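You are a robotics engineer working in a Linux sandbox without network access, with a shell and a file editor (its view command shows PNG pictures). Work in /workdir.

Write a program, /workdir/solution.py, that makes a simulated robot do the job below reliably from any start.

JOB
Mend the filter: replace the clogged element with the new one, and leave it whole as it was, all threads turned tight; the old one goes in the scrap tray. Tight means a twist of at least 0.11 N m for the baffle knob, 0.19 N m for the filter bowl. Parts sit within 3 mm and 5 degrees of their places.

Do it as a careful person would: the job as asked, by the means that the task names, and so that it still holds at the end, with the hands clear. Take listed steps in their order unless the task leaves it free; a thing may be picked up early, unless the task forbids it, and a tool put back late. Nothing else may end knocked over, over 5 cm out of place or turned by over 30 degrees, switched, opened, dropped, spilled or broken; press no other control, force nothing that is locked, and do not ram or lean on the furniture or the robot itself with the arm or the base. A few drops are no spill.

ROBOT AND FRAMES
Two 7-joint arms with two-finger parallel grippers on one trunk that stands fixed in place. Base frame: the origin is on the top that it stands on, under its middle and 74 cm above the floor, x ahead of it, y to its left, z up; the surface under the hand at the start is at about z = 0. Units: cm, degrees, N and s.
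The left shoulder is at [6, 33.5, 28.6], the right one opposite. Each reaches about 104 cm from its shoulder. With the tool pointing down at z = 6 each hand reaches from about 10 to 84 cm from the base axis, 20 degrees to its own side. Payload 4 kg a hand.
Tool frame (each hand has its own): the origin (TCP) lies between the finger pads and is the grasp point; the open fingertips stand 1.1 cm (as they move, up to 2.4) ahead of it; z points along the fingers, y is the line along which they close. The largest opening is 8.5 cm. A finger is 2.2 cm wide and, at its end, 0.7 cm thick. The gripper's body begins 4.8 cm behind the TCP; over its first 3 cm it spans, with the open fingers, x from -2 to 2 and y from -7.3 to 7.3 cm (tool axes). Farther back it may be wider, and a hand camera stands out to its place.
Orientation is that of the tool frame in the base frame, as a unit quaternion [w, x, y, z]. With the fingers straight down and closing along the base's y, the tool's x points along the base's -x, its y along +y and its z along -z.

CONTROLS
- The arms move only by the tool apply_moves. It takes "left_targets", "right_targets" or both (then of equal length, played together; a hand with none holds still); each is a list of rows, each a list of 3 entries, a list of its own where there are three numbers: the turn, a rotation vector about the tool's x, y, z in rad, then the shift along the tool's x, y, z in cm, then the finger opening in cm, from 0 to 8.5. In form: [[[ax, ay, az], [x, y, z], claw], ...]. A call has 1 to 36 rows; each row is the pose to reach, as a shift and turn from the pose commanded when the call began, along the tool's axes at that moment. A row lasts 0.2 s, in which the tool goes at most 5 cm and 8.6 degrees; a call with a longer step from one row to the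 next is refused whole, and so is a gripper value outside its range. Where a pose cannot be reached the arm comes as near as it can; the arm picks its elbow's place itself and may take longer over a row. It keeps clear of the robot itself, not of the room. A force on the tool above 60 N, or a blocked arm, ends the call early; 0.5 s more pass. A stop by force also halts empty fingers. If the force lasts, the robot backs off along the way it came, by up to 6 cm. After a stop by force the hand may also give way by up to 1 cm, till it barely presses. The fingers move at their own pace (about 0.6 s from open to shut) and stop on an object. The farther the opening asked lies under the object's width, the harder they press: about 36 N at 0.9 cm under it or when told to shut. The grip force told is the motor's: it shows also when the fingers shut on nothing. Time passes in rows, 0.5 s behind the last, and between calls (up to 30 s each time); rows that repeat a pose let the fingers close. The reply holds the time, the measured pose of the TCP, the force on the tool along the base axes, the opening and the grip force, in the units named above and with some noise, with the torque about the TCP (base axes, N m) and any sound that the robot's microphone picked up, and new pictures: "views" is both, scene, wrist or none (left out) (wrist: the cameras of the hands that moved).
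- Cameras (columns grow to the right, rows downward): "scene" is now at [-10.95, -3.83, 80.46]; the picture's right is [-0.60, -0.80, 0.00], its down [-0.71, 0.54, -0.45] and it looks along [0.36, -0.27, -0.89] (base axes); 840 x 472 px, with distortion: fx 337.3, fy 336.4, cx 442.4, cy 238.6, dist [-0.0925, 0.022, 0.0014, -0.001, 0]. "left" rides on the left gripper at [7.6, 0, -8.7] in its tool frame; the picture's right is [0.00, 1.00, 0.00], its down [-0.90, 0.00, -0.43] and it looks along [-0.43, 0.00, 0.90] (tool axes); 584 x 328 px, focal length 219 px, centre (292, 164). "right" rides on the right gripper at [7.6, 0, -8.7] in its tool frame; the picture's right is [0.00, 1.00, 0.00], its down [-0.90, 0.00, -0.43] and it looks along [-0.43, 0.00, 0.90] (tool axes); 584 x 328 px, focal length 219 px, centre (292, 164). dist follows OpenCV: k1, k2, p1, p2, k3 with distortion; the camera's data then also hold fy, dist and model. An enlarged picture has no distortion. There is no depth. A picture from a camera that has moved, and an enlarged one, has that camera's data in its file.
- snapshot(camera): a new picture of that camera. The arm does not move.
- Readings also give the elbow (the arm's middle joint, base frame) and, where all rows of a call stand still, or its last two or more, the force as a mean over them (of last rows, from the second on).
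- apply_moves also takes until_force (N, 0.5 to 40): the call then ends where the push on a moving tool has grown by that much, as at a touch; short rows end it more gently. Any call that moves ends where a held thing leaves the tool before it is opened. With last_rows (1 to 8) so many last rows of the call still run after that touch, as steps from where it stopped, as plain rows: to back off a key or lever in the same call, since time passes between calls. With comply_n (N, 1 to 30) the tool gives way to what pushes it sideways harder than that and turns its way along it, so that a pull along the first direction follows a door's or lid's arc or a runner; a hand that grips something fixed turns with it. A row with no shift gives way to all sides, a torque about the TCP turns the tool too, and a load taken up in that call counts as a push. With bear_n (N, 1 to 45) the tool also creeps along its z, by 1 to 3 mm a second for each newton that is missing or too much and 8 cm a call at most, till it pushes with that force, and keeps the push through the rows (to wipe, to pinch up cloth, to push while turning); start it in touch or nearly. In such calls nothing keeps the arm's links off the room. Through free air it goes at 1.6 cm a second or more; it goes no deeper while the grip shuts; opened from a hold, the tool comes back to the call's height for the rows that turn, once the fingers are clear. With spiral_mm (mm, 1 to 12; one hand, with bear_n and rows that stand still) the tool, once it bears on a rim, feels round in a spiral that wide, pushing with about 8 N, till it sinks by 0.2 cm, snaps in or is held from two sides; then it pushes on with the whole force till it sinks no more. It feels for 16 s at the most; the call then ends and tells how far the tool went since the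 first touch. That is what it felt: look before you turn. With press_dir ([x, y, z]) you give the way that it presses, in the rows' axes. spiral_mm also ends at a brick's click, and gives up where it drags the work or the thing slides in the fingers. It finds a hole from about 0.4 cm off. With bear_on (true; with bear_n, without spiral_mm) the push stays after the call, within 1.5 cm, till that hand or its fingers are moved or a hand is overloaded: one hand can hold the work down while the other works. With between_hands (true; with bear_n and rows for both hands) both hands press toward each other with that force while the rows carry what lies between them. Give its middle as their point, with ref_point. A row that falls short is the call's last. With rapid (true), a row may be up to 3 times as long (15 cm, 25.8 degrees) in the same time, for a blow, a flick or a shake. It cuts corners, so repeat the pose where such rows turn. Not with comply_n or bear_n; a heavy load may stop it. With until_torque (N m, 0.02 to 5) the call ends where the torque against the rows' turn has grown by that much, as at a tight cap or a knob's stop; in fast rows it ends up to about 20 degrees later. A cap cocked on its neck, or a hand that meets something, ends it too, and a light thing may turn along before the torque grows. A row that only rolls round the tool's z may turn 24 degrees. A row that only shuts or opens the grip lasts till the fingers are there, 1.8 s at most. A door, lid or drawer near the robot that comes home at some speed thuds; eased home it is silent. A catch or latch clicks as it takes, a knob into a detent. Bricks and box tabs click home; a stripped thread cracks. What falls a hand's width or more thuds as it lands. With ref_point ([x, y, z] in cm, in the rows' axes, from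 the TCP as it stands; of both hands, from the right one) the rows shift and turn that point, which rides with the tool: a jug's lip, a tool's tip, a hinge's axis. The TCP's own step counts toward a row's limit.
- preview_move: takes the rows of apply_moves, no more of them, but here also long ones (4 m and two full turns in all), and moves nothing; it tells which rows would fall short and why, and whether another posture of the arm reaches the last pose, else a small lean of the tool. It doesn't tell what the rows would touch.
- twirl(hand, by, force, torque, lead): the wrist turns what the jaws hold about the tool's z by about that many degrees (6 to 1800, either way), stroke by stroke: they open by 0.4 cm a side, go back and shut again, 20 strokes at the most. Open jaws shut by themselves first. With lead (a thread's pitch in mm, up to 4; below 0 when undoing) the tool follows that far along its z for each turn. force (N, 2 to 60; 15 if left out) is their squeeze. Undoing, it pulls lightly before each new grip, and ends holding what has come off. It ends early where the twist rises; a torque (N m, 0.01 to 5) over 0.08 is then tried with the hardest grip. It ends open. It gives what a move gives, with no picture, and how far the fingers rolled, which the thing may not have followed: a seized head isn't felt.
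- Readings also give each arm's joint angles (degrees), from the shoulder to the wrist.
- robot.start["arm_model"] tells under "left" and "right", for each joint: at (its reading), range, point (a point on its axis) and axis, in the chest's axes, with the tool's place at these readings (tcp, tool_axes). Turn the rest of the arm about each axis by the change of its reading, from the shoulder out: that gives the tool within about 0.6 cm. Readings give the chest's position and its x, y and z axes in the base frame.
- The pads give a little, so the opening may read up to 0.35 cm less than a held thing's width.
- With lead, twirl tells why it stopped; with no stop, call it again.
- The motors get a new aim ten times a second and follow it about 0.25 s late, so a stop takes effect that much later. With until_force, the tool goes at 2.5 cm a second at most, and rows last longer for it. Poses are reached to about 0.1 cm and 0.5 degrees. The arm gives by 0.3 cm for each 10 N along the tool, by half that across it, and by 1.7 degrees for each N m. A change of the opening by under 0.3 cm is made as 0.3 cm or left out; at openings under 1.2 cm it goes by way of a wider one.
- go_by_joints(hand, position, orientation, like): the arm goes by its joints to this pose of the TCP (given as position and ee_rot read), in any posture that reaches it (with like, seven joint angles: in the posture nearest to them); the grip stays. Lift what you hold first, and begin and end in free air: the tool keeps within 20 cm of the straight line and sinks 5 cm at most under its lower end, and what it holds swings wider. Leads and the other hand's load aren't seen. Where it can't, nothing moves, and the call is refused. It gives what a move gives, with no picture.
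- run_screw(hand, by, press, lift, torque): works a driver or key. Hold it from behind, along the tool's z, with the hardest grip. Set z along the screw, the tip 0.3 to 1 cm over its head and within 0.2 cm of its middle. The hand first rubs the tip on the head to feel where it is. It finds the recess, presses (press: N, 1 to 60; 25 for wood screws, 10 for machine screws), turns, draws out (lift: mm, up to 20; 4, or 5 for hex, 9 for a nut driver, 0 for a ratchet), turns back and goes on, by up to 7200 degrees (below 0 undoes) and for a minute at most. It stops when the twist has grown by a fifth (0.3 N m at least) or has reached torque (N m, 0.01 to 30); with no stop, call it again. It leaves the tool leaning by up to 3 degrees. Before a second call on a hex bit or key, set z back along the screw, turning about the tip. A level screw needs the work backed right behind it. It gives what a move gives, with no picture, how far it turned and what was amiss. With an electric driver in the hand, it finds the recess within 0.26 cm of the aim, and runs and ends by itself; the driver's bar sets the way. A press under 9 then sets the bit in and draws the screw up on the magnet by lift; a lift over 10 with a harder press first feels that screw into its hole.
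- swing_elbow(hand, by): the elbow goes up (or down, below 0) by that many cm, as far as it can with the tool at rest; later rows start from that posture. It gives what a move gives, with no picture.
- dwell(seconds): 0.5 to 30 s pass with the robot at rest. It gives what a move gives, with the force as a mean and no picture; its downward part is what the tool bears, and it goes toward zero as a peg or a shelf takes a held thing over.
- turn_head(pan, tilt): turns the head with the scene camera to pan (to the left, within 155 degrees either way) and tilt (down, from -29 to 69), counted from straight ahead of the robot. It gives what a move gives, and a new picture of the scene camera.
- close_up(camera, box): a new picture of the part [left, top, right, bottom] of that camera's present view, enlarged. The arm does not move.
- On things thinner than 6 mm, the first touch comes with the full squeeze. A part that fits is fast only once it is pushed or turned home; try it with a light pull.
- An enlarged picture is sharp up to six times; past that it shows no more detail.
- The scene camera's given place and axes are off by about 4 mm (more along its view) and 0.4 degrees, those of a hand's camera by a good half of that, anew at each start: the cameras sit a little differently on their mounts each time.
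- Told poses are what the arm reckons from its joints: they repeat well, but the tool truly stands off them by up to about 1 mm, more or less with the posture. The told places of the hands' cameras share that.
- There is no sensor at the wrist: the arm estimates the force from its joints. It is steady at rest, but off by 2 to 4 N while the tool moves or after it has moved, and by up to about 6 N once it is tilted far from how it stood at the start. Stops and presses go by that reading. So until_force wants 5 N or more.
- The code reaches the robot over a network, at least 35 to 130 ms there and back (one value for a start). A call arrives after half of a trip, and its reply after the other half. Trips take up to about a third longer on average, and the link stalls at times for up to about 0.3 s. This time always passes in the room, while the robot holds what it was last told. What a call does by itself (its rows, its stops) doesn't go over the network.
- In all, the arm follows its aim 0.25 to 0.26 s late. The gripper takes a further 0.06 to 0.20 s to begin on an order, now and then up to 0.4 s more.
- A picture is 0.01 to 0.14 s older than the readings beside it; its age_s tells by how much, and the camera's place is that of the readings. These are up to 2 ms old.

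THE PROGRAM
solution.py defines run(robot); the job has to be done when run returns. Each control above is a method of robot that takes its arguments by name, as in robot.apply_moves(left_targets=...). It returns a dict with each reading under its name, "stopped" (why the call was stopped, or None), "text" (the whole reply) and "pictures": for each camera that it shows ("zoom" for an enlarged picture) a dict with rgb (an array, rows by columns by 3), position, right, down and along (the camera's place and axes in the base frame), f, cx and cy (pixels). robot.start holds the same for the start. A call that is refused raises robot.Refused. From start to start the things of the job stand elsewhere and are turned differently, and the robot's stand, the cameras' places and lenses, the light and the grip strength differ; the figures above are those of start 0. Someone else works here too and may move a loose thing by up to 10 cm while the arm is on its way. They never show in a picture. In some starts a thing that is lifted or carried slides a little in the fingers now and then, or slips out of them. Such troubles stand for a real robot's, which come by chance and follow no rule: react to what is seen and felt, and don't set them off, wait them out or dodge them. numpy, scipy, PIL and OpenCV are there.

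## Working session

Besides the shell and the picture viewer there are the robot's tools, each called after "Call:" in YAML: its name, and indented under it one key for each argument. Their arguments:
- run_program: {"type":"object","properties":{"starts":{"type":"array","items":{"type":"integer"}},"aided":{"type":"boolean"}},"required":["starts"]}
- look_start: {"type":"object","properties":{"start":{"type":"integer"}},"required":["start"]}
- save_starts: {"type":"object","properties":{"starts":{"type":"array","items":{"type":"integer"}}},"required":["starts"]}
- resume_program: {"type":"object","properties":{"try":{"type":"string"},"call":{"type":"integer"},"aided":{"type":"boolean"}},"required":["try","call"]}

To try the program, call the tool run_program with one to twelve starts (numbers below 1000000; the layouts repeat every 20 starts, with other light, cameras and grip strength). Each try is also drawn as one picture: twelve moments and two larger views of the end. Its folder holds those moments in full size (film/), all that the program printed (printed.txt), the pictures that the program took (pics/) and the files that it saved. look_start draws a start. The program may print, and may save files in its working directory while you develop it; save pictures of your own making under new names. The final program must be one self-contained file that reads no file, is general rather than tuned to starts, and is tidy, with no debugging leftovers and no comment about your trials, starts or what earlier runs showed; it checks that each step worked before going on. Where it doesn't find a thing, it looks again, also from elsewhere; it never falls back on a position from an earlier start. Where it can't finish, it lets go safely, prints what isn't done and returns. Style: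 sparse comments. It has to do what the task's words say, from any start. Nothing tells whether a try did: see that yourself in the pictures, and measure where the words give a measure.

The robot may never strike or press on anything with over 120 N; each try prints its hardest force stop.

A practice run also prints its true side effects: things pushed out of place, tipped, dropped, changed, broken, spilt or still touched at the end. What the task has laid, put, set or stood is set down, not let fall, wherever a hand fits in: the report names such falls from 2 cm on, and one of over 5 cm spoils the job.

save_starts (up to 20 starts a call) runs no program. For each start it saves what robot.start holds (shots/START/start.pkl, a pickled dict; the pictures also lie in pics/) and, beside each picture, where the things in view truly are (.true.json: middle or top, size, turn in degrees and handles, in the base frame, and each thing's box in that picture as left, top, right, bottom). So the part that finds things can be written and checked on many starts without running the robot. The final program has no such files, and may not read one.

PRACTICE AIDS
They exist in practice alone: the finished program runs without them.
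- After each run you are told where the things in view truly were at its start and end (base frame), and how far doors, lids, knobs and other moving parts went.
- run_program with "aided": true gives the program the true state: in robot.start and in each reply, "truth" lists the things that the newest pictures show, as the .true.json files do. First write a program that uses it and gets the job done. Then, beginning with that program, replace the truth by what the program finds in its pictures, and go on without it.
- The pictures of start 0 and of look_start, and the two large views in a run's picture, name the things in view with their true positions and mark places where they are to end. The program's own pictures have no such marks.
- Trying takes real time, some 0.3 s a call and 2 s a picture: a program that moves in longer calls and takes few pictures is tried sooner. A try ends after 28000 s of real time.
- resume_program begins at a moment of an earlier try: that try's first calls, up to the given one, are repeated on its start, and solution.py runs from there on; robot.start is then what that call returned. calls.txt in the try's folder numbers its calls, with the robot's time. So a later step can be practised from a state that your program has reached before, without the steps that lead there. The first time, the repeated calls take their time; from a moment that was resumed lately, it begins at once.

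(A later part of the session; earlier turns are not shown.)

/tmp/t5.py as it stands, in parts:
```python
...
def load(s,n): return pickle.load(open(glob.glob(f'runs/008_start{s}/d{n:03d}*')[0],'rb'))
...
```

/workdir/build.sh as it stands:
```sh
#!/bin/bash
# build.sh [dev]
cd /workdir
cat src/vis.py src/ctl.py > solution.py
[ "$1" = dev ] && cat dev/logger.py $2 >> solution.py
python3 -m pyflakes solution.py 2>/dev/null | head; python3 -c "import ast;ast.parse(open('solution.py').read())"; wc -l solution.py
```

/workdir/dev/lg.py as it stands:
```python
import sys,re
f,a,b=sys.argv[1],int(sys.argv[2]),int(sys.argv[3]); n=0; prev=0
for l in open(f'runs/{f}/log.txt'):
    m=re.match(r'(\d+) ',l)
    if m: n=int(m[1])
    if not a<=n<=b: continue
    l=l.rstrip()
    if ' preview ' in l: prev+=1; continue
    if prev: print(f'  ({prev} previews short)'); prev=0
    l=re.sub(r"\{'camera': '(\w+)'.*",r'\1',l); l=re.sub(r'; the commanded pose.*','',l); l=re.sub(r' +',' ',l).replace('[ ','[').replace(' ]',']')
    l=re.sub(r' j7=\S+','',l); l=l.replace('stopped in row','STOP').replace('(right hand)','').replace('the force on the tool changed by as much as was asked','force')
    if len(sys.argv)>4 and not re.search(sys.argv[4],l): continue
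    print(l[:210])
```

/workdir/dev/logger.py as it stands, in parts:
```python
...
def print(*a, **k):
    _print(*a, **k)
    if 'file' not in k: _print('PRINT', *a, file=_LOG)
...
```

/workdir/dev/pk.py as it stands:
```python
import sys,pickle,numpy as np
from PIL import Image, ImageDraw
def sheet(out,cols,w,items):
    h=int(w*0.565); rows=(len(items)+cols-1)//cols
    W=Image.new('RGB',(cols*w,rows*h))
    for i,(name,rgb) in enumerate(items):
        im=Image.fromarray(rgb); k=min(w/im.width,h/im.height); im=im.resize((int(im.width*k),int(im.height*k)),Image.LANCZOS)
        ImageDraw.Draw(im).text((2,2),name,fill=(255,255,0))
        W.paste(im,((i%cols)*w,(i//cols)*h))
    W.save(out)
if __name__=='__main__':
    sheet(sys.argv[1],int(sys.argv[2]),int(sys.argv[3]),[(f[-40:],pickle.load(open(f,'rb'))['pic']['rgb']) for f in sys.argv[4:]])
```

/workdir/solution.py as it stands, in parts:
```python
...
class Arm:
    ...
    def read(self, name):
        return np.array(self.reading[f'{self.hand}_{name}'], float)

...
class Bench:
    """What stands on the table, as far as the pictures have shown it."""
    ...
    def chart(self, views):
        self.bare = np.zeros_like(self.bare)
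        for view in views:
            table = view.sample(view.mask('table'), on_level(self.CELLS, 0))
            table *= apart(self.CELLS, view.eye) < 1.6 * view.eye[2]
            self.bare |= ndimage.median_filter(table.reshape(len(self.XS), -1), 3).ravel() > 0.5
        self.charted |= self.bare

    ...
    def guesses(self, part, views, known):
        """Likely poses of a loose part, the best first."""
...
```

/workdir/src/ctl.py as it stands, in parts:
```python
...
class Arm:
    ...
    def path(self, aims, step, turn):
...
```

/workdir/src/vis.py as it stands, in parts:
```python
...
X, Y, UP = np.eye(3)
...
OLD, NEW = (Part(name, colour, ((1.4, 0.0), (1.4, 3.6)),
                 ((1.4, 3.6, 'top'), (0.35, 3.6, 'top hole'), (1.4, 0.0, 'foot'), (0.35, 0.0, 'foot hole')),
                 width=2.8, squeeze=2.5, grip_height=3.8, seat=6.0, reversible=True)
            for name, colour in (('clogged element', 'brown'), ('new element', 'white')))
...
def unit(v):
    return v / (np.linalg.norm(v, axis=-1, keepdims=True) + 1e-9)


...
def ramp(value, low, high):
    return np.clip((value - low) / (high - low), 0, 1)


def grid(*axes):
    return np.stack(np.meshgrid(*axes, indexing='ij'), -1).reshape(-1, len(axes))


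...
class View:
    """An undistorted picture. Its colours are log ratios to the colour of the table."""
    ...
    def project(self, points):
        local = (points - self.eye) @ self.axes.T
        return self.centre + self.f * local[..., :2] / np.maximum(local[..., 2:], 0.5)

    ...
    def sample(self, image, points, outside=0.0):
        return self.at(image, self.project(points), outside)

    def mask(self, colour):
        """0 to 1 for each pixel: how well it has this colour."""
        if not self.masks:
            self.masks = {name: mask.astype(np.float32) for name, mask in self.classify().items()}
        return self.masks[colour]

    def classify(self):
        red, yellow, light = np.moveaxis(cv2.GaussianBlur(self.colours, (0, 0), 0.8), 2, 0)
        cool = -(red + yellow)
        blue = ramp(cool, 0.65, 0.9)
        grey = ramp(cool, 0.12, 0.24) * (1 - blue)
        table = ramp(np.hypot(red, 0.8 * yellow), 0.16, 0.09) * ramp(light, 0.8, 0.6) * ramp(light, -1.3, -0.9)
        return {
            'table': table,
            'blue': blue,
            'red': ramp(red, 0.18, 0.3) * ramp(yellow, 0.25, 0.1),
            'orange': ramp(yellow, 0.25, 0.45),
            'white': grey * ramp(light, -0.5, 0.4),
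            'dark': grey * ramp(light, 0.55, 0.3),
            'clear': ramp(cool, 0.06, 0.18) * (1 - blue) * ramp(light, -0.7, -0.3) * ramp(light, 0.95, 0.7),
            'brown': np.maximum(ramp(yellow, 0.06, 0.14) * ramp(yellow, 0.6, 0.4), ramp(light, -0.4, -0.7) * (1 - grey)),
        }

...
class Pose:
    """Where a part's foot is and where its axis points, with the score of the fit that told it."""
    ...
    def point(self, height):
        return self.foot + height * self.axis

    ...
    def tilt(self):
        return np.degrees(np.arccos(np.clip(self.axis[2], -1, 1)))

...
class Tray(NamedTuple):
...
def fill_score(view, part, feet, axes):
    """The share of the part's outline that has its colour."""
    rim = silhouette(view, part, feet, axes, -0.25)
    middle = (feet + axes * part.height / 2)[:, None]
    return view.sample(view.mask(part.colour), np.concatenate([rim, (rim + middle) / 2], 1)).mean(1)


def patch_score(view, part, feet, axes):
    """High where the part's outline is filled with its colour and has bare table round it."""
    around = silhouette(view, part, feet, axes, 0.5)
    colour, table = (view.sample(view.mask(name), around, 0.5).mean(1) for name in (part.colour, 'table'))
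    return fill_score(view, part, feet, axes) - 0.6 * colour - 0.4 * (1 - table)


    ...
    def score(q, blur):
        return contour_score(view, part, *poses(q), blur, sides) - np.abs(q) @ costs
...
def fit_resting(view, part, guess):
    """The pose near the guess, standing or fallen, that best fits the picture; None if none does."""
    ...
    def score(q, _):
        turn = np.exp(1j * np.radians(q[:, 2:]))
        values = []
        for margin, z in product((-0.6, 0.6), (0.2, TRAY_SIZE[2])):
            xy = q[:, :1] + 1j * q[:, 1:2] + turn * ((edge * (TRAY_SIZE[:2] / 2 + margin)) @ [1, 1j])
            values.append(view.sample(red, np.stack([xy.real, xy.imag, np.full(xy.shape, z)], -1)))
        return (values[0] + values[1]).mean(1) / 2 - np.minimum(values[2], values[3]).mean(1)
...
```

```bash
cd /workdir && python3 dev/lg.py 013_start218 160 383 'FIT|GUESS|PRINT|DROP|==|grasp|previews|let_go|close_up|STOP' | cut -c1-170 | head -90; python3 dev/pk.py /tmp/a.png 3 640 runs/013_start210/d176.pkl runs/013_start210/d177.pkl runs/013_start210/d191.pkl
```

```text
DROP clogged element [14. 14.]
PRINT The clogged element: it slipped out of the fingers.
162 t=291.0 _h/recover/let_go p=[13.05 13.53 10.85] yaw=-154 F=[-2.1 0.3 1.6] Tz=-0.29 w=4.01 g=0.0
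167 close_up pick_up/locate/survey/scene scene
 GUESS clogged element [([12.0, 13.6], 0, 0.28), ([21.3, -15.0], 90, 0.25), ([25.3, -15.8], 90, 0.2), ([16.2, -26.0], 90, 0.18)] [13.6, 13.8, 1.4]
 GUESS clogged element [([12.0, 13.6], 0, 0.28), ([21.3, -15.0], 90, 0.25), ([25.3, -15.8], 90, 0.2), ([16.2, -26.0], 90, 0.18)] [13.6, 13.8, 1.4]
170 close_up pick_up/locate/examine/close right
 FIT clogged element foot=[13.62 13.83 0.] tilt=0.0 moved=[1.62 0.23 0.] score=0.26 fill=0.20 err=[0.02 0.03 0.4] ttilt=90 tyaw=-65.0
 FIT clogged element foot=[13.97 14.06 0.] tilt=0.0 moved=[-0.73 -0.44 0.] score=0.31 fill=0.27 err=[0.37 0.26 0.4] ttilt=90 tyaw=-65.0
 FIT clogged element foot=[14.19 11.66 1.4] tilt=90.0 moved=[-1.41 -0.68 0.] score=0.41 fill=0.14 err=[-0.12 -0.49 0.] ttilt=90 tyaw=-65.0
 FIT clogged element foot=[13.08 15.11 1.4] tilt=90.0 moved=[-0.72 -0.35 0.] score=0.37 fill=0.22 err=[0.19 -0.35 0.] ttilt=90 tyaw=-65.0
173 close_up pick_up/locate/examine/close right
 FIT clogged element foot=[21.23 -16.31 1.4] tilt=90.0 moved=[-0.06 -1.29 0.] score=0.21 fill=0.28 err=[5.93 -29.51 0.] ttilt=90 tyaw=-65.0
 FIT clogged element foot=[17.49 -15.87 1.4] tilt=90.0 moved=[-0.42 -2.08 0.] score=0.32 fill=0.39 err=[5.68 -29.87 0.] ttilt=90 tyaw=-65.0
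 FIT clogged element foot=[19.04 -15.9 0.] tilt=0.0 moved=[1.24 0.9 0.] score=0.32 fill=0.45 err=[5.44 -29.7 0.4] ttilt=90 tyaw=-65.0
 FIT clogged element foot=[18.36 -18.16 1.4] tilt=90.0 moved=[0.25 -0.19 0.] score=0.52 fill=0.64 err=[4.83 -30.16 0.] ttilt=90 tyaw=-65.0
 FIT clogged element foot=[18.49 -14.54 1.4] tilt=90.0 moved=[1. -0.11 0.] score=0.52 fill=0.64 err=[4.89 -30.14 0.] ttilt=90 tyaw=-65.0
176 close_up pick_up/locate/examine/close right
 FIT clogged element foot=[19.57 -17.78 1.4] tilt=90.0 moved=[1.21 0.38 0.] score=0.44 fill=0.35 err=[5.41 -29.87 0.] ttilt=90 tyaw=-65.0
 FIT clogged element foot=[18.41 -14.36 1.4] tilt=90.0 moved=[-0.1 0.2 0.] score=0.43 fill=0.37 err=[5.34 -29.88 0.] ttilt=90 tyaw=-65.0
 FIT clogged element foot=[18.23 -15.88 0.] tilt=0.0 moved=[-0.2 -0.12 0.] score=0.30 fill=0.41 err=[4.63 -29.68 0.4] ttilt=90 tyaw=-65.0
 FIT clogged element foot=[18.36 -18.27 1.4] tilt=90.0 moved=[0.84 0.16 0.] score=0.37 fill=0.51 err=[5.03 -30.29 0.] ttilt=90 tyaw=-65.0
 FIT clogged element foot=[18.57 -15.01 1.4] tilt=90.0 moved=[0.43 -0.12 0.] score=0.40 fill=0.56 err=[4.52 -30.55 0.] ttilt=90 tyaw=-65.0
181 t=309.8 _h/pick_up/grasp p=[18.19 -16.42 2.96] yaw=-105 F=[-1.2 1.3 9.1] Tz=-0.07 w=2.52 g=0.5
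PRINT The clogged element: the fingers did not close on it.
182 t=310.9 _h/recover/let_go p=[18.17 -16.51 2.83] yaw=-105 F=[-0.8 0.5 1.6] Tz=-0.1 w=4.03 g=0.0
187 close_up pick_up/locate/survey/scene scene
 GUESS clogged element [([18.4, -14.8], 0, 0.36), ([16.8, -24.4], 0, 0.31), ([22.1, -27.8], 90, 0.22), ([12.0, 13.6], 0, 0.0)] [13.6, 13.8, 1.4]
190 close_up pick_up/locate/examine/close right
 FIT clogged element foot=[19.38 -15.02 0.] tilt=0.0 moved=[0.98 -0.22 0.] score=0.29 fill=0.63 err=[5.78 -28.82 0.4] ttilt=90 tyaw=-65.0
 FIT clogged element foot=[19.38 -15.08 0.] tilt=0.0 moved=[1.28 0.62 0.] score=0.28 fill=0.64 err=[5.78 -28.88 0.4] ttilt=90 tyaw=-65.0
 FIT clogged element foot=[17.38 -18.47 1.4] tilt=90.0 moved=[0.2 -0.1 0.] score=0.40 fill=0.68 err=[4.27 -30.54 0.] ttilt=90 tyaw=-65.0
 FIT clogged element foot=[18.35 -15. 1.4] tilt=90.0 moved=[0.54 -0.17 0.] score=0.40 fill=0.68 err=[4.27 -30.53 0.] ttilt=90 tyaw=-65.0
193 close_up pick_up/locate/examine/close right
 FIT clogged element foot=[17.65 -18.1 1.4] tilt=90.0 moved=[0.26 0.38 0.] score=0.38 fill=0.61 err=[4.65 -30.2 0.] ttilt=90 tyaw=-65.0
 FIT clogged element foot=[18.98 -14.67 1.4] tilt=90.0 moved=[0.63 0.34 0.] score=0.37 fill=0.59 err=[4.96 -30.22 0.] ttilt=90 tyaw=-65.0
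 FIT clogged element foot=[18.6 -15.34 0.] tilt=0.0 moved=[0.13 0.2 0.] score=0.28 fill=0.65 err=[5. -29.14 0.4] ttilt=90 tyaw=-65.0
 FIT clogged element foot=[18.14 -18.17 1.4] tilt=90.0 moved=[0.87 -0.77 0.] score=0.38 fill=0.59 err=[4.96 -30.22 0.] ttilt=90 tyaw=-65.0
 FIT clogged element foot=[18.87 -14.7 1.4] tilt=90.0 moved=[-0.19 -0.41 0.] score=0.37 fill=0.62 err=[4.67 -30.19 0.] ttilt=90 tyaw=-65.0
198 t=326.3 _h/pick_up/grasp p=[18.64 -16.08 2.92] yaw=-103 F=[-1. 1.6 7.3] Tz=0.04 w=2.57 g=1.3
PRINT The clogged element: the fingers did not close on it.
199 t=327.7 _h/recover/let_go p=[18.63 -16.19 2.83] yaw=-103 F=[-0.7 1.2 0.3] Tz=0.05 w=4.03 g=0.0
204 close_up pick_up/locate/survey/scene scene
 GUESS clogged element [([17.1, -18.4], 90, 0.34), ([16.1, -26.2], 90, 0.3), ([19.8, -27.2], 90, 0.28), ([12.0, 13.6], 0, 0.0)] [13.6, 13.8, 1.4]
207 close_up pick_up/locate/examine/close right
 FIT clogged element foot=[18.04 -18.12 1.4] tilt=90.0 moved=[0.94 0.24 0.] score=0.36 fill=0.60 err=[5.03 -30.22 0.] ttilt=90 tyaw=-65.0
 FIT clogged element foot=[18.57 -15.91 1.4] tilt=90.0 moved=[-0.33 -0.67 0.] score=0.36 fill=0.58 err=[4.55 -31.46 0.] ttilt=90 tyaw=-65.0
 FIT clogged element foot=[18.89 -15.64 0.] tilt=0.0 moved=[0.29 -0.04 0.] score=0.27 fill=0.64 err=[5.29 -29.44 0.4] ttilt=90 tyaw=-65.0
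 FIT clogged element foot=[18.04 -18.12 1.4] tilt=90.0 moved=[0.34 -0.66 0.] score=0.36 fill=0.60 err=[5.03 -30.22 0.] ttilt=90 tyaw=-65.0
 FIT clogged element foot=[19.1 -14.61 1.4] tilt=90.0 moved=[-0.4 -0.26 0.] score=0.35 fill=0.59 err=[4.96 -30.12 0.] ttilt=90 tyaw=-65.0
210 close_up pick_up/locate/examine/close right
 FIT clogged element foot=[16.29 -26.26 1.4] tilt=90.0 moved=[0.2 -0.09 0.] score=0.35 fill=0.91 err=[3.14 -38.32 0.] ttilt=90 tyaw=-65.0
 FIT clogged element foot=[17.17 -22.6 1.4] tilt=90.0 moved=[0.46 0.03 0.] score=0.35 fill=0.86 err=[2.91 -38.07 0.] ttilt=90 tyaw=-65.0
 FIT clogged element foot=[17.91 -24.21 0.] tilt=0.0 moved=[0.31 -0.11 0.] score=0.28 fill=0.83 err=[4.31 -38.01 0.4] ttilt=90 tyaw=-65.0
 FIT clogged element foot=[16.29 -26.26 1.4] tilt=90.0 moved=[-0.1 -0.09 0.] score=0.35 fill=0.91 err=[3.14 -38.32 0.] ttilt=90 tyaw=-65.0
 FIT clogged element foot=[17.17 -22.6 1.4] tilt=90.0 moved=[0.16 0.03 0.] score=0.35 fill=0.86 err=[2.91 -38.07 0.] ttilt=90 tyaw=-65.0
213 close_up pick_up/locate/examine/close right
 FIT clogged element foot=[20.52 -25.91 1.4] tilt=90.0 moved=[0.72 1.29 0.] score=0.36 fill=0.46 err=[8.64 -40.22 0.] ttilt=90 tyaw=-65.0
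 FIT clogged element foot=[24.03 -26.78 1.4] tilt=90.0 moved=[0.63 0.42 0.] score=0.38 fill=0.47 err=[8.68 -40.18 0.] ttilt=90 tyaw=-65.0
 FIT clogged element foot=[23.55 -26.67 0.] tilt=0.0 moved=[-0.15 0.53 0.] score=0.25 fill=0.54 err=[9.95 -40.47 0.4] ttilt=90 tyaw=-65.0
 FIT clogged element foot=[23.57 -27.63 1.4] tilt=90.0 moved=[-0.41 0.14 0.] score=0.32 fill=0.52 err=[10.03 -39.63 0.] ttilt=90 tyaw=-65.0
 FIT clogged element foot=[22.92 -24.32 1.4] tilt=90.0 moved=[-1.7 -0.1 0.] score=0.34 fill=0.50 err=[9.38 -39.92 0.] ttilt=90 tyaw=-65.0
216 close_up pick_up/locate/examine/close right
 FIT clogged element foot=[24.04 -26.72 1.4] tilt=90.0 moved=[0.01 0.06 0.] score=0.39 fill=0.56 err=[8.67 -40.23 0.] ttilt=90 tyaw=-65.0
 FIT clogged element foot=[20.49 -26.13 1.4] tilt=90.0 moved=[-0.03 -0.15 0.] score=0.39 fill=0.56 err=[8.67 -40.23 0.] ttilt=90 tyaw=-65.0
 FIT clogged element foot=[22.67 -27.09 0.] tilt=0.0 moved=[-1.11 0.19 0.] score=0.30 fill=0.57 err=[9.07 -40.89 0.4] ttilt=90 tyaw=-65.0
 FIT clogged element foot=[22.96 -27.49 1.4] tilt=90.0 moved=[0.38 0.15 0.] score=0.31 fill=0.59 err=[9.88 -39.57 0.] ttilt=90 tyaw=-65.0
 FIT clogged element foot=[23.99 -24.04 1.4] tilt=90.0 moved=[-0.39 0.48 0.] score=0.32 fill=0.59 err=[9.88 -39.57 0.] ttilt=90 tyaw=-65.0
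221 t=349.3 _h/pick_up/grasp p=[22.88 -26.51 2.98] yaw=170 F=[-0.2 -0.8 9.9] Tz=-0.02 w=2.45 g=8.3
222 t=350.2 _h/pick_up p=[22.89 -26.49 4.99] yaw=170 F=[0.9 -0.2 -0.5] Tz=0.02 w=2.52 g=0.1 STOP 3 : the held thing left the tool
PRINT The clogged element: it slipped out of the fingers.
223 t=351.4 _h/recover/let_go p=[22.89 -26.5 4.96] yaw=171 F=[0.7 -0.3 -0.6] Tz=0.01 w=4.03 g=0.1
228 close_up pick_up/locate/survey/scene scene
 GUESS clogged element [([16.5, -25.8], 90, 0.39), ([21.8, -26.4], 90, 0.37), ([18.1, -18.6], 90, 0.36), ([32.0, -33.6], 0, 0.24)] [13.6, 13.8, 1.4]
231 close_up pick_up/locate/examine/close right
 FIT clogged element foot=[16.53 -25.62 1.4] tilt=90.0 moved=[0.04 0.15 0.] score=0.38 fill=0.94 err=[3.35 -37.67 0.] ttilt=90 tyaw=-65.0
 FIT clogged element foot=[17.39 -22.11 1.4] tilt=90.0 moved=[0.28 0.12 0.] score=0.38 fill=0.94 err=[3.36 -37.66 0.] ttilt=90 tyaw=-65.0
 FIT clogged element foot=[18. -23.92 0.] tilt=0.0 moved=[1.2 -0.22 0.] score=0.29 fill=0.86 err=[4.4 -37.72 0.4] ttilt=90 tyaw=-65.0
 FIT clogged element foot=[16.53 -25.62 1.4] tilt=90.0 moved=[0.04 -0.15 0.] score=0.38 fill=0.94 err=[3.35 -37.67 0.] ttilt=90 tyaw=-65.0
 FIT clogged element foot=[17.39 -22.11 1.4] tilt=90.0 moved=[0.28 -0.18 0.] score=0.38 fill=0.94 err=[3.36 -37.66 0.] ttilt=90 tyaw=-65.0
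234 close_up pick_up/locate/examine/close right
 FIT clogged element foot=[20.68 -26.42 1.4] tilt=90.0 moved=[-1.12 -0.02 0.] score=0.38 fill=0.61 err=[8.87 -40.05 0.] ttilt=90 tyaw=-65.0
 FIT clogged element foot=[24.26 -26.08 1.4] tilt=90.0 moved=[-1.14 0.32 0.] score=0.38 fill=0.61 err=[8.87 -40.05 0.] ttilt=90 tyaw=-65.0
 FIT clogged element foot=[24.4 -25.69 0.] tilt=0.0 moved=[-0.1 0.11 0.] score=0.30 fill=0.62 err=[10.8 -39.49 0.4] ttilt=90 tyaw=-65.0
 FIT clogged element foot=[20.68 -26.4 1.4] tilt=90.0 moved=[-0.33 0.91 0.] score=0.37 fill=0.61 err=[8.87 -40. 0.] ttilt=90 tyaw=-65.0
 FIT clogged element foot=[24.23 -26.08 1.4] tilt=90.0 moved=[-0.16 -0. 0.] score=0.38 fill=0.60 err=[8.84 -40.07 0.] ttilt=90 tyaw=-65.0
237 close_up pick_up/locate/examine/close right
 FIT clogged element foot=[20.8 -26.34 1.4] tilt=90.0 moved=[0.12 0.08 0.] score=0.37 fill=0.58 err=[9. -40.06 0.] ttilt=90 tyaw=-65.0
 FIT clogged element foot=[24.34 -26.11 1.4] tilt=90.0 moved=[0.08 -0.04 0.] score=0.36 fill=0.57 err=[8.95 -40.03 0.] ttilt=90 tyaw=-65.0
 FIT clogged element foot=[21.39 -24.81 0.] tilt=0.0 moved=[-1.68 1.74 0.] score=0.27 fill=0.22 err=[7.79 -38.61 0.4] ttilt=90 tyaw=-65.0
```

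View /tmp/a.png

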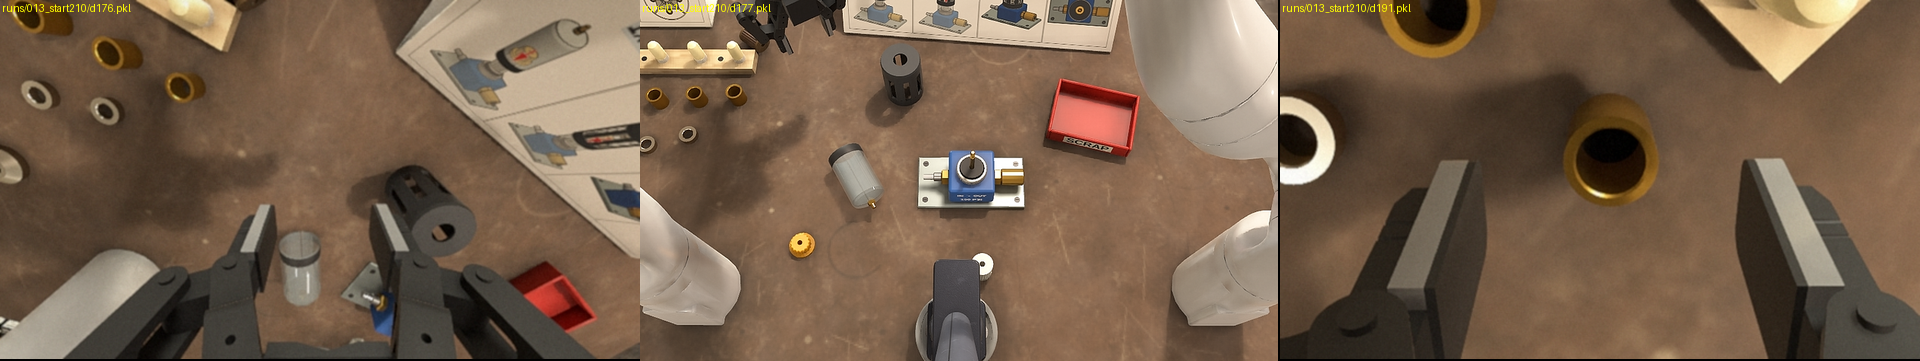

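```bash
cd /workdir && python3 dev/pk.py /tmp/a.png 3 640 runs/013_start218/d166.pkl runs/013_start218/d167.pkl runs/013_start218/d170.pkl runs/013_start218/d173.pkl runs/013_start218/d158.pkl runs/013_start218/d156.pkl; python3 dev/lg.py 013_start215 100 369 'FIT|GUESS|PRINT|DROP|==|grasp|previews|let_go|close_up|STOP' | cut -c1-170 | head -10; cat /tmp/t5.py | head -50
```

```text
126 close_up _h/take_off/inspect_load/close right
 FIT knob foot=[21.09 2.86 13.17] tilt=0.1 moved=[0.09 -0.06 -0.09] score=0.73 fill=0.89 err=[0.09 -0.14 -0.04] ttilt=0 tyaw=-9.0
128 close_up _h/action/survey/scene scene
DROP knob [12. 16.]
PRINT The knob: it slipped out of the fingers.
131 t=258.9 _h/recover/let_go p=[10.91 16.08 10.35] yaw=176 F=[0.1 0.3 1.] Tz=0.16 w=3.77 g=0.1
136 close_up pick_up/locate/survey/scene scene
 GUESS knob [([17.2, 16.4], 0, 0.9), ([22.3, -2.3], 108, 0.23)] [17.1, 16.4, 0.8]
 GUESS knob [([17.2, 16.4], 0, 0.9), ([22.3, -2.3], 108, 0.23)] [17.1, 16.4, 0.8]
139 close_up pick_up/locate/examine/close right
import sys,time; sys.path.insert(0,'/workdir/src')
from vis import *
import pickle,glob
np.set_printoptions(precision=2,suppress=True,linewidth=200)
cal=pickle.load(open('/tmp/cal.pkl','rb'))
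N={GUARD:'bowl guard',BOWL:'filter bowl',KNOB:'baffle knob',OLD:'clogged element',NEW:'new element'}
def load(s,n): return pickle.load(open(glob.glob(f'runs/008_start{s}/d{n:03d}*')[0],'rb'))
def V(s,n):
    d=load(s,n); return d,View(d['pic'],d['R']@cal[s][2:],View(load(s,20)['pic']).table)
def fill(view,part,pose):
    feet,axes=pose.foot[None],pose.axis[None]
    rim=silhouette(view,part,feet,axes,-0.25); mid=pose.point(part.height/2)
    return view.sample(view.mask(part.colour),np.concatenate([rim,(rim+mid)/2],1)).mean()
print('on filter')
for n,part in ((6,GUARD),(40,GUARD),(39,GUARD),(11,BOWL),(14,KNOB),(17,OLD),(25,NEW),(11,GUARD),(14,BOWL),(17,KNOB),(25,KNOB),(21,OLD),(21,NEW)):
    o=[]
    for s in (3,10,14,18):
        d,v=V(s,n); p=fit(v,part,Pose(np.r_[cal[s][:2],part.seat+0.5],UP),[(UP,1.0,0.06,0),(v.axes[0],0.2,0.06,0)])
        o.append(f"{p.foot[2]-part.seat:5.2f} {p.score:.2f} {fill(v,part,p):.2f}")
    print(n,part.name[:5],' | '.join(o))
print('held')
for ns,part in (((8,10,37),GUARD),((12,13,32),BOWL),((15,16,27),KNOB),((18,),OLD),((23,),NEW)):
  for n in ns:
    o=[]
    for s in (3,10,14,18):
        d,v=V(s,n); t=[t for t in d['truth'] if t['name']==N[part]][0]; R=d['R']; t0=time.time()
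        g=2.75 if part is KNOB else part.grip_height
        p=fit(v,part,Pose(d['p']+R@[0,0,g],-R[:,2]),[(R[:,0],0.9,0.09,0.08),(R[:,2],3.0,0.12,0.005),(R[:,1],0,0.06,0)],[(R[:,1],16,4,0.003)],sides=False)
        tr=pickle.load(open(glob.glob(f'runs/008_start{s}/d003*')[0],'rb'))['truth']; b=np.r_[cal[s][:2]-[x for x in tr if x['name']=='bowl guard'][0]['centre'][:2],0]
        a=R.T@p.axis
        o.append(f"{R.T@(p.point(part.top/2)-t['centre']-b)} {np.degrees(np.arctan2(a[0],-a[2])):4.1f}/{t['tilt']} {p.score:.2f}")
    print(n,part.name[:5],' | '.join(o),round(time.time()-t0,1))
print('table')
for n,part in ((36,GUARD),(31,BOWL),(26,KNOB),(22,NEW),(36,BOWL),(31,GUARD),(26,NEW),(22,KNOB),(26,OLD),(26,GUARD),(22,BOWL)):
    o=[]
    for s in (3,10,14,18):
        d,v=V(s,n); t=[t for t in d['truth'] if t['name']==N[{36:GUARD,31:BOWL,26:KNOB,22:NEW}[n]]][0]; foot=np.r_[t['centre'][:2],0]
        p=fit(v,part,Pose(foot+[.7,-.9,0],UP),[(X,1.6,0.08,0),(Y,1.6,0.08,0)])
        o.append(f"{(p.foot-foot)[:2]} {p.score:.2f} {patch_score(v,part,p.foot[None],p.axis[None])[0]:.2f}")
    print(n,part.name[:5],' | '.join(o))Traceback (most recent call last):
  File "/workdir/dev/pk.py", line 12, in <module>
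    sheet(sys.argv[1],int(sys.argv[2]),int(sys.argv[3]),[(f[-40:],pickle.load(open(f,'rb'))['pic']['rgb']) for f in sys.argv[4:]])
                                                                              ~~~~^^^^^^^^
FileNotFoundError: [Errno 2] No such file or directory: 'runs/013_start218/d156.pkl'
```

View /tmp/a.png

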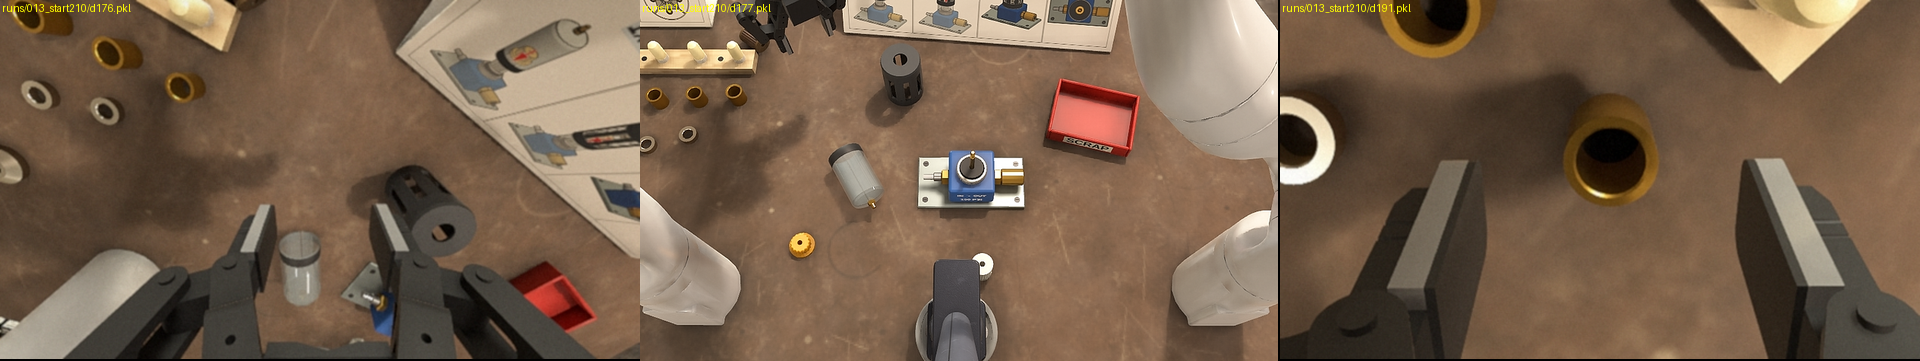

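```bash
cd /workdir && python3 dev/pk.py /tmp/a.png 3 640 runs/013_start218/d166.pkl runs/013_start218/d167.pkl runs/013_start218/d170.pkl runs/013_start218/d173.pkl runs/012_start217/d240.pkl $(grep -h "scrap/survey/wide" runs/012_start206/log.txt | tail -1 | awk '{printf "runs/012_start206/d%03d.pkl",$1}')
```

```text
(no output)
```

View /tmp/a.png

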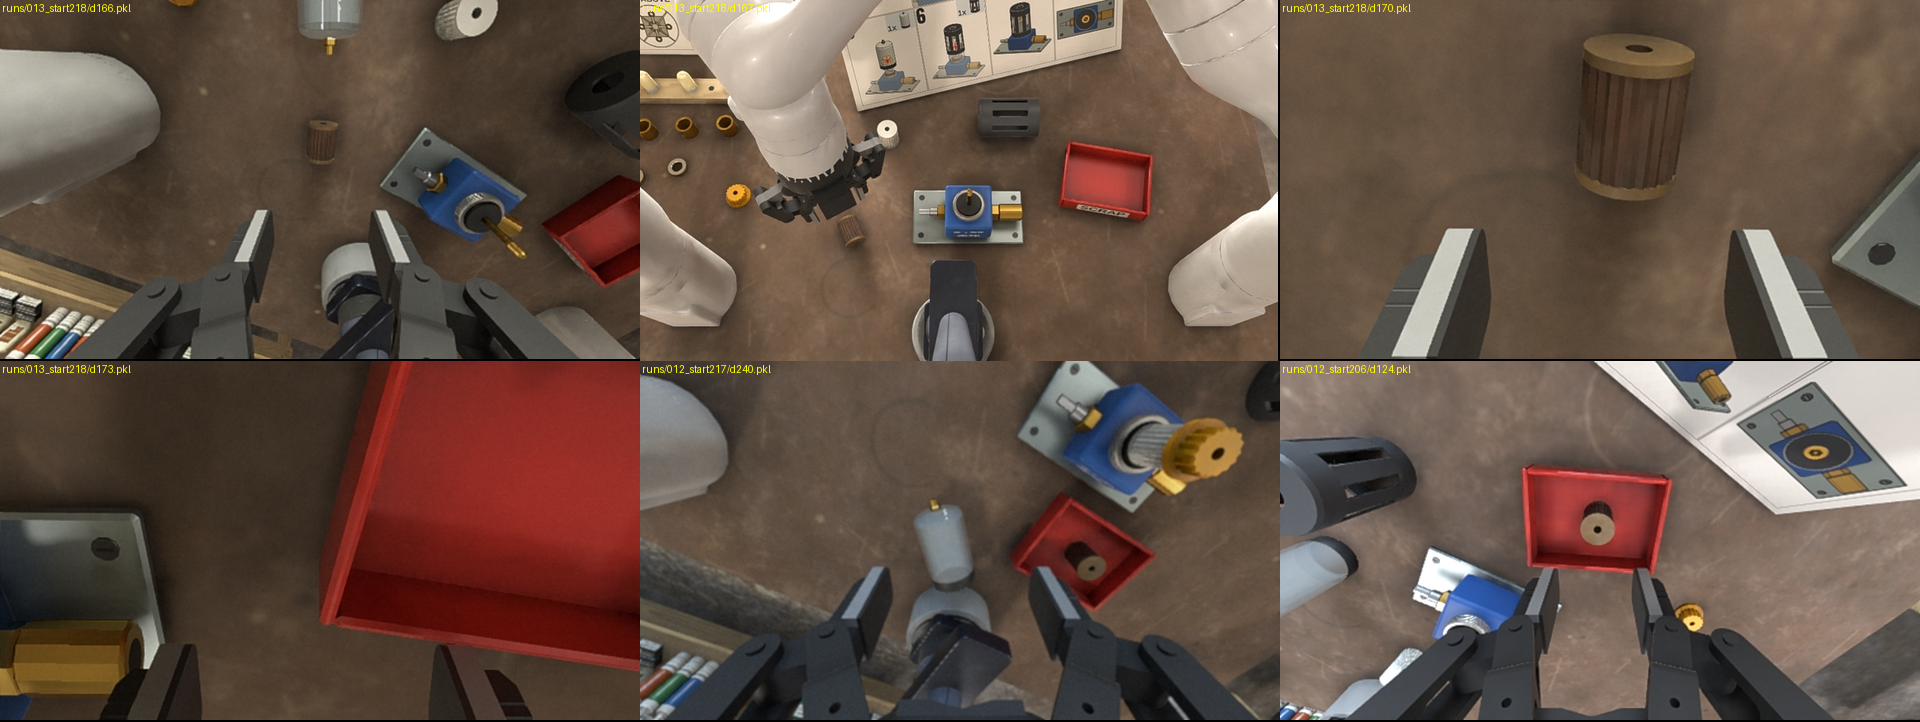

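```bash
cd /workdir && cat > /tmp/b1.py <<'EOF'
import sys; sys.path.insert(0,'/workdir/src')
from vis import *
import pickle,glob
from PIL import Image
np.set_printoptions(precision=2,suppress=True,linewidth=200)
def L(r,n): return pickle.load(open(f'runs/{r}/d{n:03d}.pkl','rb'))
def tables(r):
    t={}
    for f in sorted(glob.glob(f'runs/{r}/d*.pkl')):
        d=pickle.load(open(f,'rb'))
        if d['cam'] not in t and (d['cam']=='scene' or 'wide' in d['tag']): t[d['cam']]=View(d['pic']).table
        if len(t)==2: return t
if __name__=='__main__':
    rows=[]
    for r,n in (('013_start218',166),('013_start218',167),('013_start218',170),('012_start217',240)):
        d=L(r,n); v=View(d['pic'],0,tables(r)[d['cam']]); c=v.colours
        t=[t for t in d['truth'] if t['name']=='clogged element'][0]; px=v.project(np.array(t['centre'])); s=int(6*v.f/np.linalg.norm(v.eye-t['centre']))
        print(r,n,c.shape,s/6,v.table)
        x,y=px.astype(int); crop=lambda a:cv2.resize(np.ascontiguousarray(a[max(y-s,0):y+s,max(x-s,0):x+s]),(300,300),interpolation=cv2.INTER_NEAREST)
        g=lambda a,k:np.dstack([np.clip(128+a*k,0,255)]*3).astype(np.uint8)
        rows.append(np.hstack([crop(d['pic']['rgb']),crop(g(c[...,0],600)),crop(g(c[...,1],600)),crop(g(c[...,2],200)),crop(g(v.mask('brown')-.5,255))]))
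    Image.fromarray(np.vstack(rows)).save('/tmp/a.png')
EOF
python3 /tmp/b1.py
```

```text
013_start218 166 (328, 584, 3) 9.0 [0.2  0.22 4.24]
013_start218 167 (475, 840, 3) 9.5 [0.23 0.23 4.35]
013_start218 170 (328, 584, 3) 33.166666666666664 [0.2  0.22 4.24]
012_start217 240 (328, 584, 3) 7.333333333333333 [0.18 0.17 4.41]
```

View /tmp/a.png

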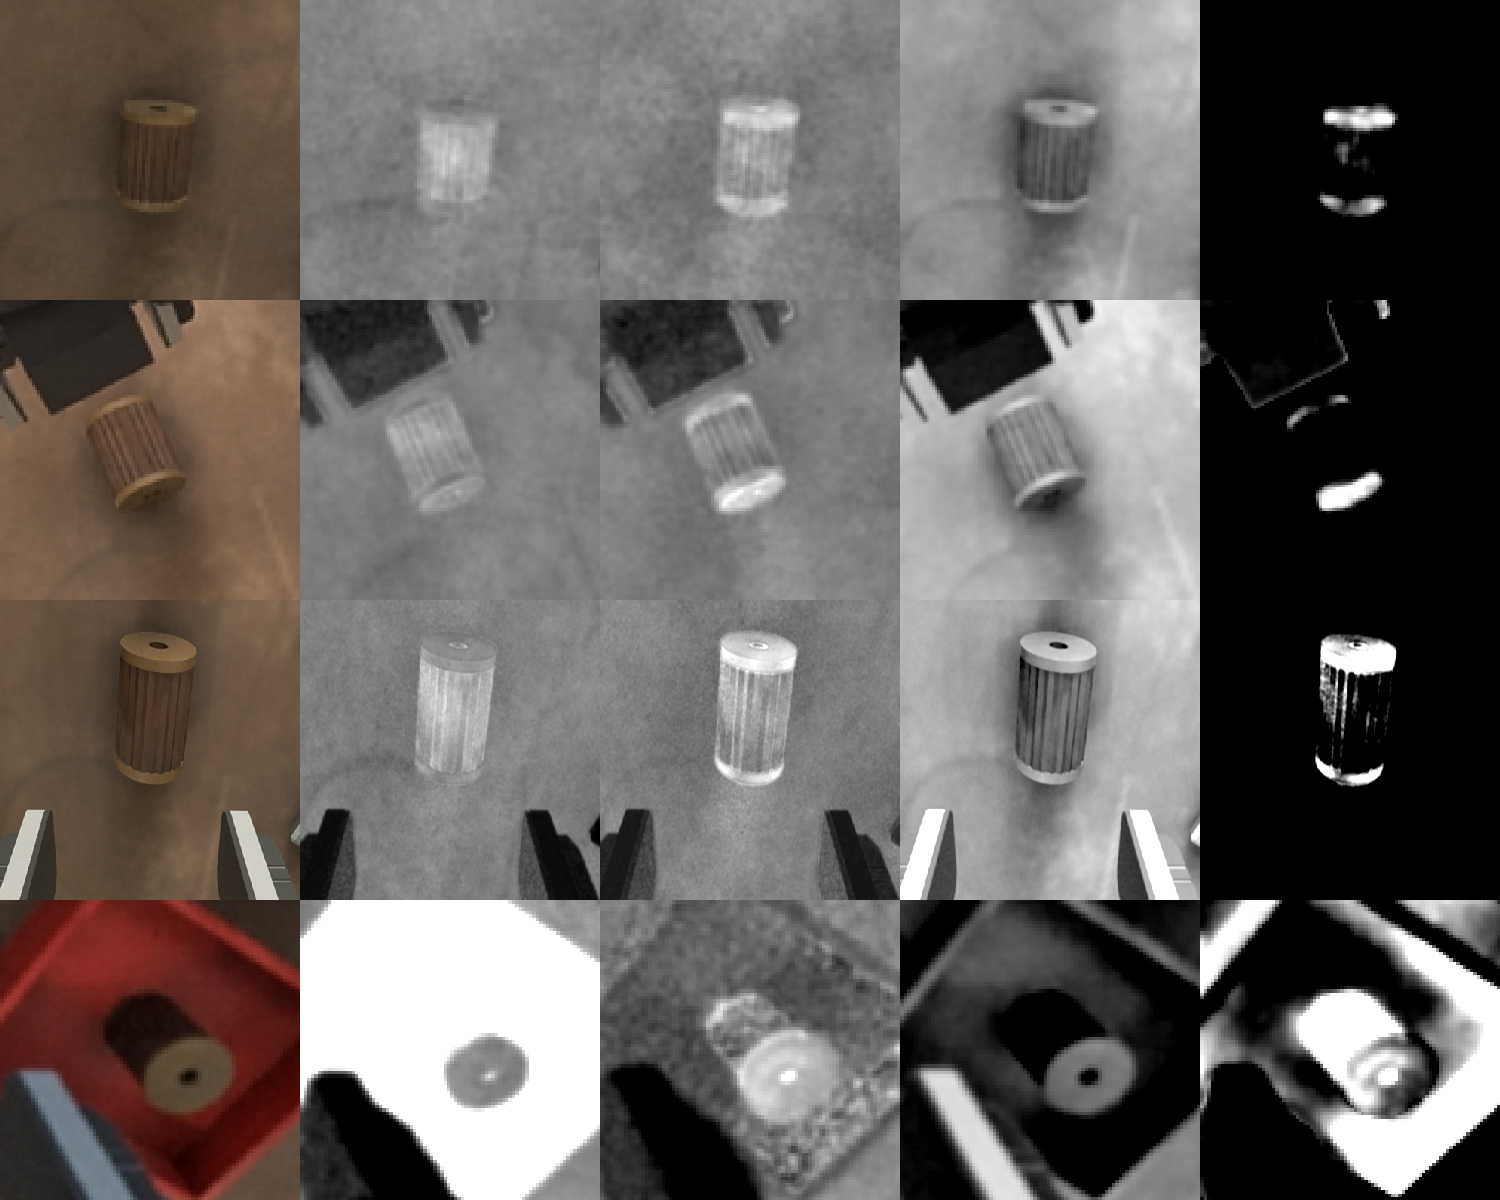

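```bash
cd /workdir && cat > /tmp/b2.py <<'EOF'
import sys; sys.path.insert(0,'/tmp')
from b1 import *
q=lambda a:np.percentile(a,[5,25,50,75,95]).round(2)
for r in sorted(x[5:] for x in glob.glob('runs/01[23]_start*')):
    T=tables(r); tab=[]; out=[]
    for f in sorted(glob.glob(f'runs/{r}/d*.pkl')):
        d=pickle.load(open(f,'rb')); tr={t['name']:t for t in d['truth'] or []}
        wide='wide' in d['tag'] or d['cam']=='scene'
        old=tr.get('clogged element')
        if not wide and not (old and 'inspect_load' in d['tag'] and np.linalg.norm(d['p']-old['centre'])<3.5): continue
        v=View(d['pic'],0,T[d['cam']]); c=cv2.GaussianBlur(v.colours,(0,0),0.8); warm=c[...,0]+c[...,1]
        if wide:
            P=grid(np.arange(10,34,.5),np.arange(-24,25,.5),[0]); m=v.sample(cv2.erode(v.mask('table'),np.ones((9,9))),P)>0.3
            if m.sum()>300: tab.append(np.percentile(v.sample(warm,P[m]),[50,97]))
        if old and (old['centre'][2]<3 or not wide) and len(out)<4 and old['tilt'] in range(0,8):
            pose=Pose(np.array(old['centre'])-[0,0,1.8],UP)
            cap=pose.point(3.6)+np.c_[np.cos(np.arange(12)),np.sin(np.arange(12)),np.zeros(12)]*0.8
            tw=unit((v.eye-pose.foot)*[1,1,0]); side=np.array([pose.point(z)+1.4*tw for z in np.linspace(.6,3,8)])
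            out.append(f"   {f[-7:-4]} {d['cam'][0]}{'w' if wide else 'c'} z={old['centre'][2]} cap {np.median(v.sample(c,cap),0)} side {np.median(v.sample(c,side),0)}")
    tab=np.array(tab); print(r,'table warm median',q(tab[:,0]),'p97',q(tab[:,1])); print('\n'.join(out))
EOF
python3 /tmp/b2.py
```

```text
012_start200 table warm median [-0.    0.    0.01  0.01  0.02] p97 [0.04 0.05 0.05 0.05 0.06]
   115 rc z=15.0 cap [-0.03  0.06 -0.23] side [ 0.06  0.05 -0.37]
   122 rc z=5.8 cap [-0.03  0.06 -0.2 ] side [ 0.08  0.03 -0.31]
   128 rw z=2.2 cap [0.02 0.12 0.11] side [ 0.15 -0.01 -0.81]
   129 sw z=2.2 cap [0.05 0.07 0.13] side [ 0.55 -0.   -0.92]
012_start201 table warm median [0.   0.   0.01 0.01 0.01] p97 [0.04 0.04 0.04 0.05 0.05]
   111 rc z=15.0 cap [-0.02  0.05 -0.46] side [ 0.12  0.14 -0.6 ]
   124 rw z=2.2 cap [0.02 0.15 0.09] side [ 0.27  0.09 -1.01]
   125 sw z=2.2 cap [-0.    0.02  0.37] side [ 0.44  0.09 -1.35]
   129 rw z=2.2 cap [ 0.01  0.12 -0.08] side [ 0.54  0.15 -1.57]
012_start203 table warm median [0.   0.   0.01 0.01 0.01] p97 [0.04 0.04 0.04 0.04 0.04]
   127 rc z=15.0 cap [ 0.01  0.1  -0.3 ] side [ 0.11  0.1  -0.55]
   134 rc z=5.8 cap [-0.02  0.03 -0.15] side [ 0.17  0.1  -0.65]
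   140 rw z=2.2 cap [0.02 0.11 0.16] side [ 0.3   0.08 -0.95]
   141 sw z=2.2 cap [-0.    0.06  0.28] side [ 0.22  0.03 -1.14]
012_start206 table warm median [0.   0.01 0.01 0.01 0.02] p97 [0.05 0.06 0.06 0.06 0.06]
   111 rc z=15.0 cap [-0.02  0.08 -0.33] side [ 0.04  0.04 -0.28]
   118 rc z=5.7 cap [-0.01  0.05 -0.3 ] side [ 0.12  0.08 -0.76]
   124 rw z=2.2 cap [ 0.02  0.11 -0.05] side [ 0.29 -0.02 -1.06]
   125 sw z=2.2 cap [0.08 0.08 0.01] side [ 0.21  0.04 -0.98]
012_start207 table warm median [-0.01 -0.    0.01  0.01  0.01] p97 [0.03 0.03 0.04 0.04 0.04]
   115 rc z=15.1 cap [-0.03  0.04 -0.12] side [ 0.11  0.12 -0.39]
   122 rc z=5.8 cap [-0.01  0.06 -0.23] side [ 0.15  0.11 -0.4 ]
   128 rw z=2.2 cap [0.01 0.11 0.36] side [ 0.31  0.08 -0.89]
   129 sw z=2.2 cap [-0.02  0.04  0.29] side [ 0.26  0.11 -1.03]
012_start217 table warm median [-0.    0.    0.01  0.01  0.03] p97 [0.06 0.07 0.07 0.07 0.07]
   128 rw z=2.2 cap [ 0.03  0.14 -0.03] side [ 0.17 -0.05 -0.82]
   129 sw z=2.2 cap [-0.    0.04  0.13] side [ 0.17 -0.05 -0.93]
   133 rw z=2.2 cap [0.02 0.12 0.05] side [ 0.34  0.04 -1.17]
   134 sw z=2.2 cap [-0.01  0.07  0.16] side [ 0.21 -0.04 -1.  ]
013_start210 table warm median [-0.01  0.    0.    0.    0.  ] p97 [0.03 0.04 0.04 0.04 0.05]
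   167 rc z=15.1 cap [-0.01  0.08 -0.42] side [ 0.1   0.12 -0.6 ]
013_start214 table warm median [0.01 0.01 0.01 0.02 0.02] p97 [0.06 0.06 0.07 0.07 0.07]

013_start215 table warm median [0.   0.   0.01 0.01 0.01] p97 [0.04 0.04 0.05 0.05 0.05]
   163 rc z=15.0 cap [-0.02  0.07 -0.06] side [ 0.08  0.07 -0.3 ]
   181 rw z=2.2 cap [0.02 0.15 0.18] side [ 0.27  0.04 -0.93]
   182 sw z=2.2 cap [-0.01  0.04  0.27] side [ 0.27  0.07 -1.  ]
   186 rw z=2.2 cap [0.02 0.13 0.19] side [ 0.31  0.07 -1.1 ]
013_start218 table warm median [0.   0.01 0.01 0.02 0.03] p97 [0.05 0.05 0.06 0.07 0.07]
   157 rc z=15.0 cap [ 0.01  0.12 -0.2 ] side [ 0.12  0.14 -0.16]
```

```bash
cd /workdir && python3 - <<'EOF'
v=open('src/vis.py').read()
a=v.index("            'brown': "); b=v.index("\n",a)
v=v[:a]+"            'brown': ramp(-cool, 0.05, 0.11) * ramp(red, 0.38, 0.26) * ramp(yellow, 0.32, 0.22),"+v[b:]
open('src/vis.py','w').write(v)
EOF
./build.sh; cat > /tmp/b3.py <<'EOF'
import sys; sys.path.insert(0,'/workdir'); sys.path.insert(0,'/tmp')
from b1 import L,tables,pickle,glob,Image
from solution import *
np.set_printoptions(precision=2,suppress=True,linewidth=200)
ims=[]
for r,axis,upto,ns,known,closes in (('013_start218',(16,-2),160,(166,167),(13,13.5),((170,(12,13.6)),(173,(18.4,-16.4)),(210,(16.5,-24.5)))),('013_start210',(21,-2),170,(176,177),(35.5,19.4),((191,(34.4,32.8)),(242,(34,38.8))))):
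    T=tables(r); b=Bench(); b.axis=np.array(axis,float)
    for f in sorted(glob.glob(f'runs/{r}/d*.pkl')):
        d=pickle.load(open(f,'rb'))
        if int(f[-7:-4])<upto and ('wide' in d['tag'] or d['cam']=='scene'): b.chart([View(d['pic'],0,T[d['cam']])])
    ims.append(cv2.resize(b.charted.reshape(len(b.XS),-1)[::-1,::-1].astype(np.uint8)*255,None,fx=8,fy=8,interpolation=0))
    vs=[View(L(r,n)['pic'],0,T[L(r,n)['cam']]) for n in ns]
    print([(p.point(1.8).round(1).tolist(),p.tilt.round(),p.score.round(2)) for p in b.guesses(OLD,vs,Pose(np.r_[known,0],UP))[:4]])
    for n,xy in closes:
        v=View(L(r,n)['pic'],0,T['right']); p=fit_resting(v,OLD,Pose(np.r_[xy,0],UP))
        print(n,p and (p.point(1.8),p.tilt,p.heading,p.score,fill_score(v,OLD,p.foot[None],p.axis[None]),patch_score(v,OLD,p.foot[None],p.axis[None])))
Image.fromarray(np.hstack(ims)).save('/tmp/a.png')
EOF
python3 /tmp/b3.py
```

```text
1202 solution.py
[([13.6, 13.6, 1.8], np.float64(0.0), np.float64(0.84))]
170 (array([13.6 , 13.66,  1.4 ]), np.float64(90.0), np.float64(25.749999999999996), np.float64(0.5270937137262375), array([0.83], dtype=float32), array([0.81], dtype=float32))
173 None
210 None
[([44.0, 32.0, 1.8], np.float64(0.0), np.float64(0.14))]
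191 None
242 None
```

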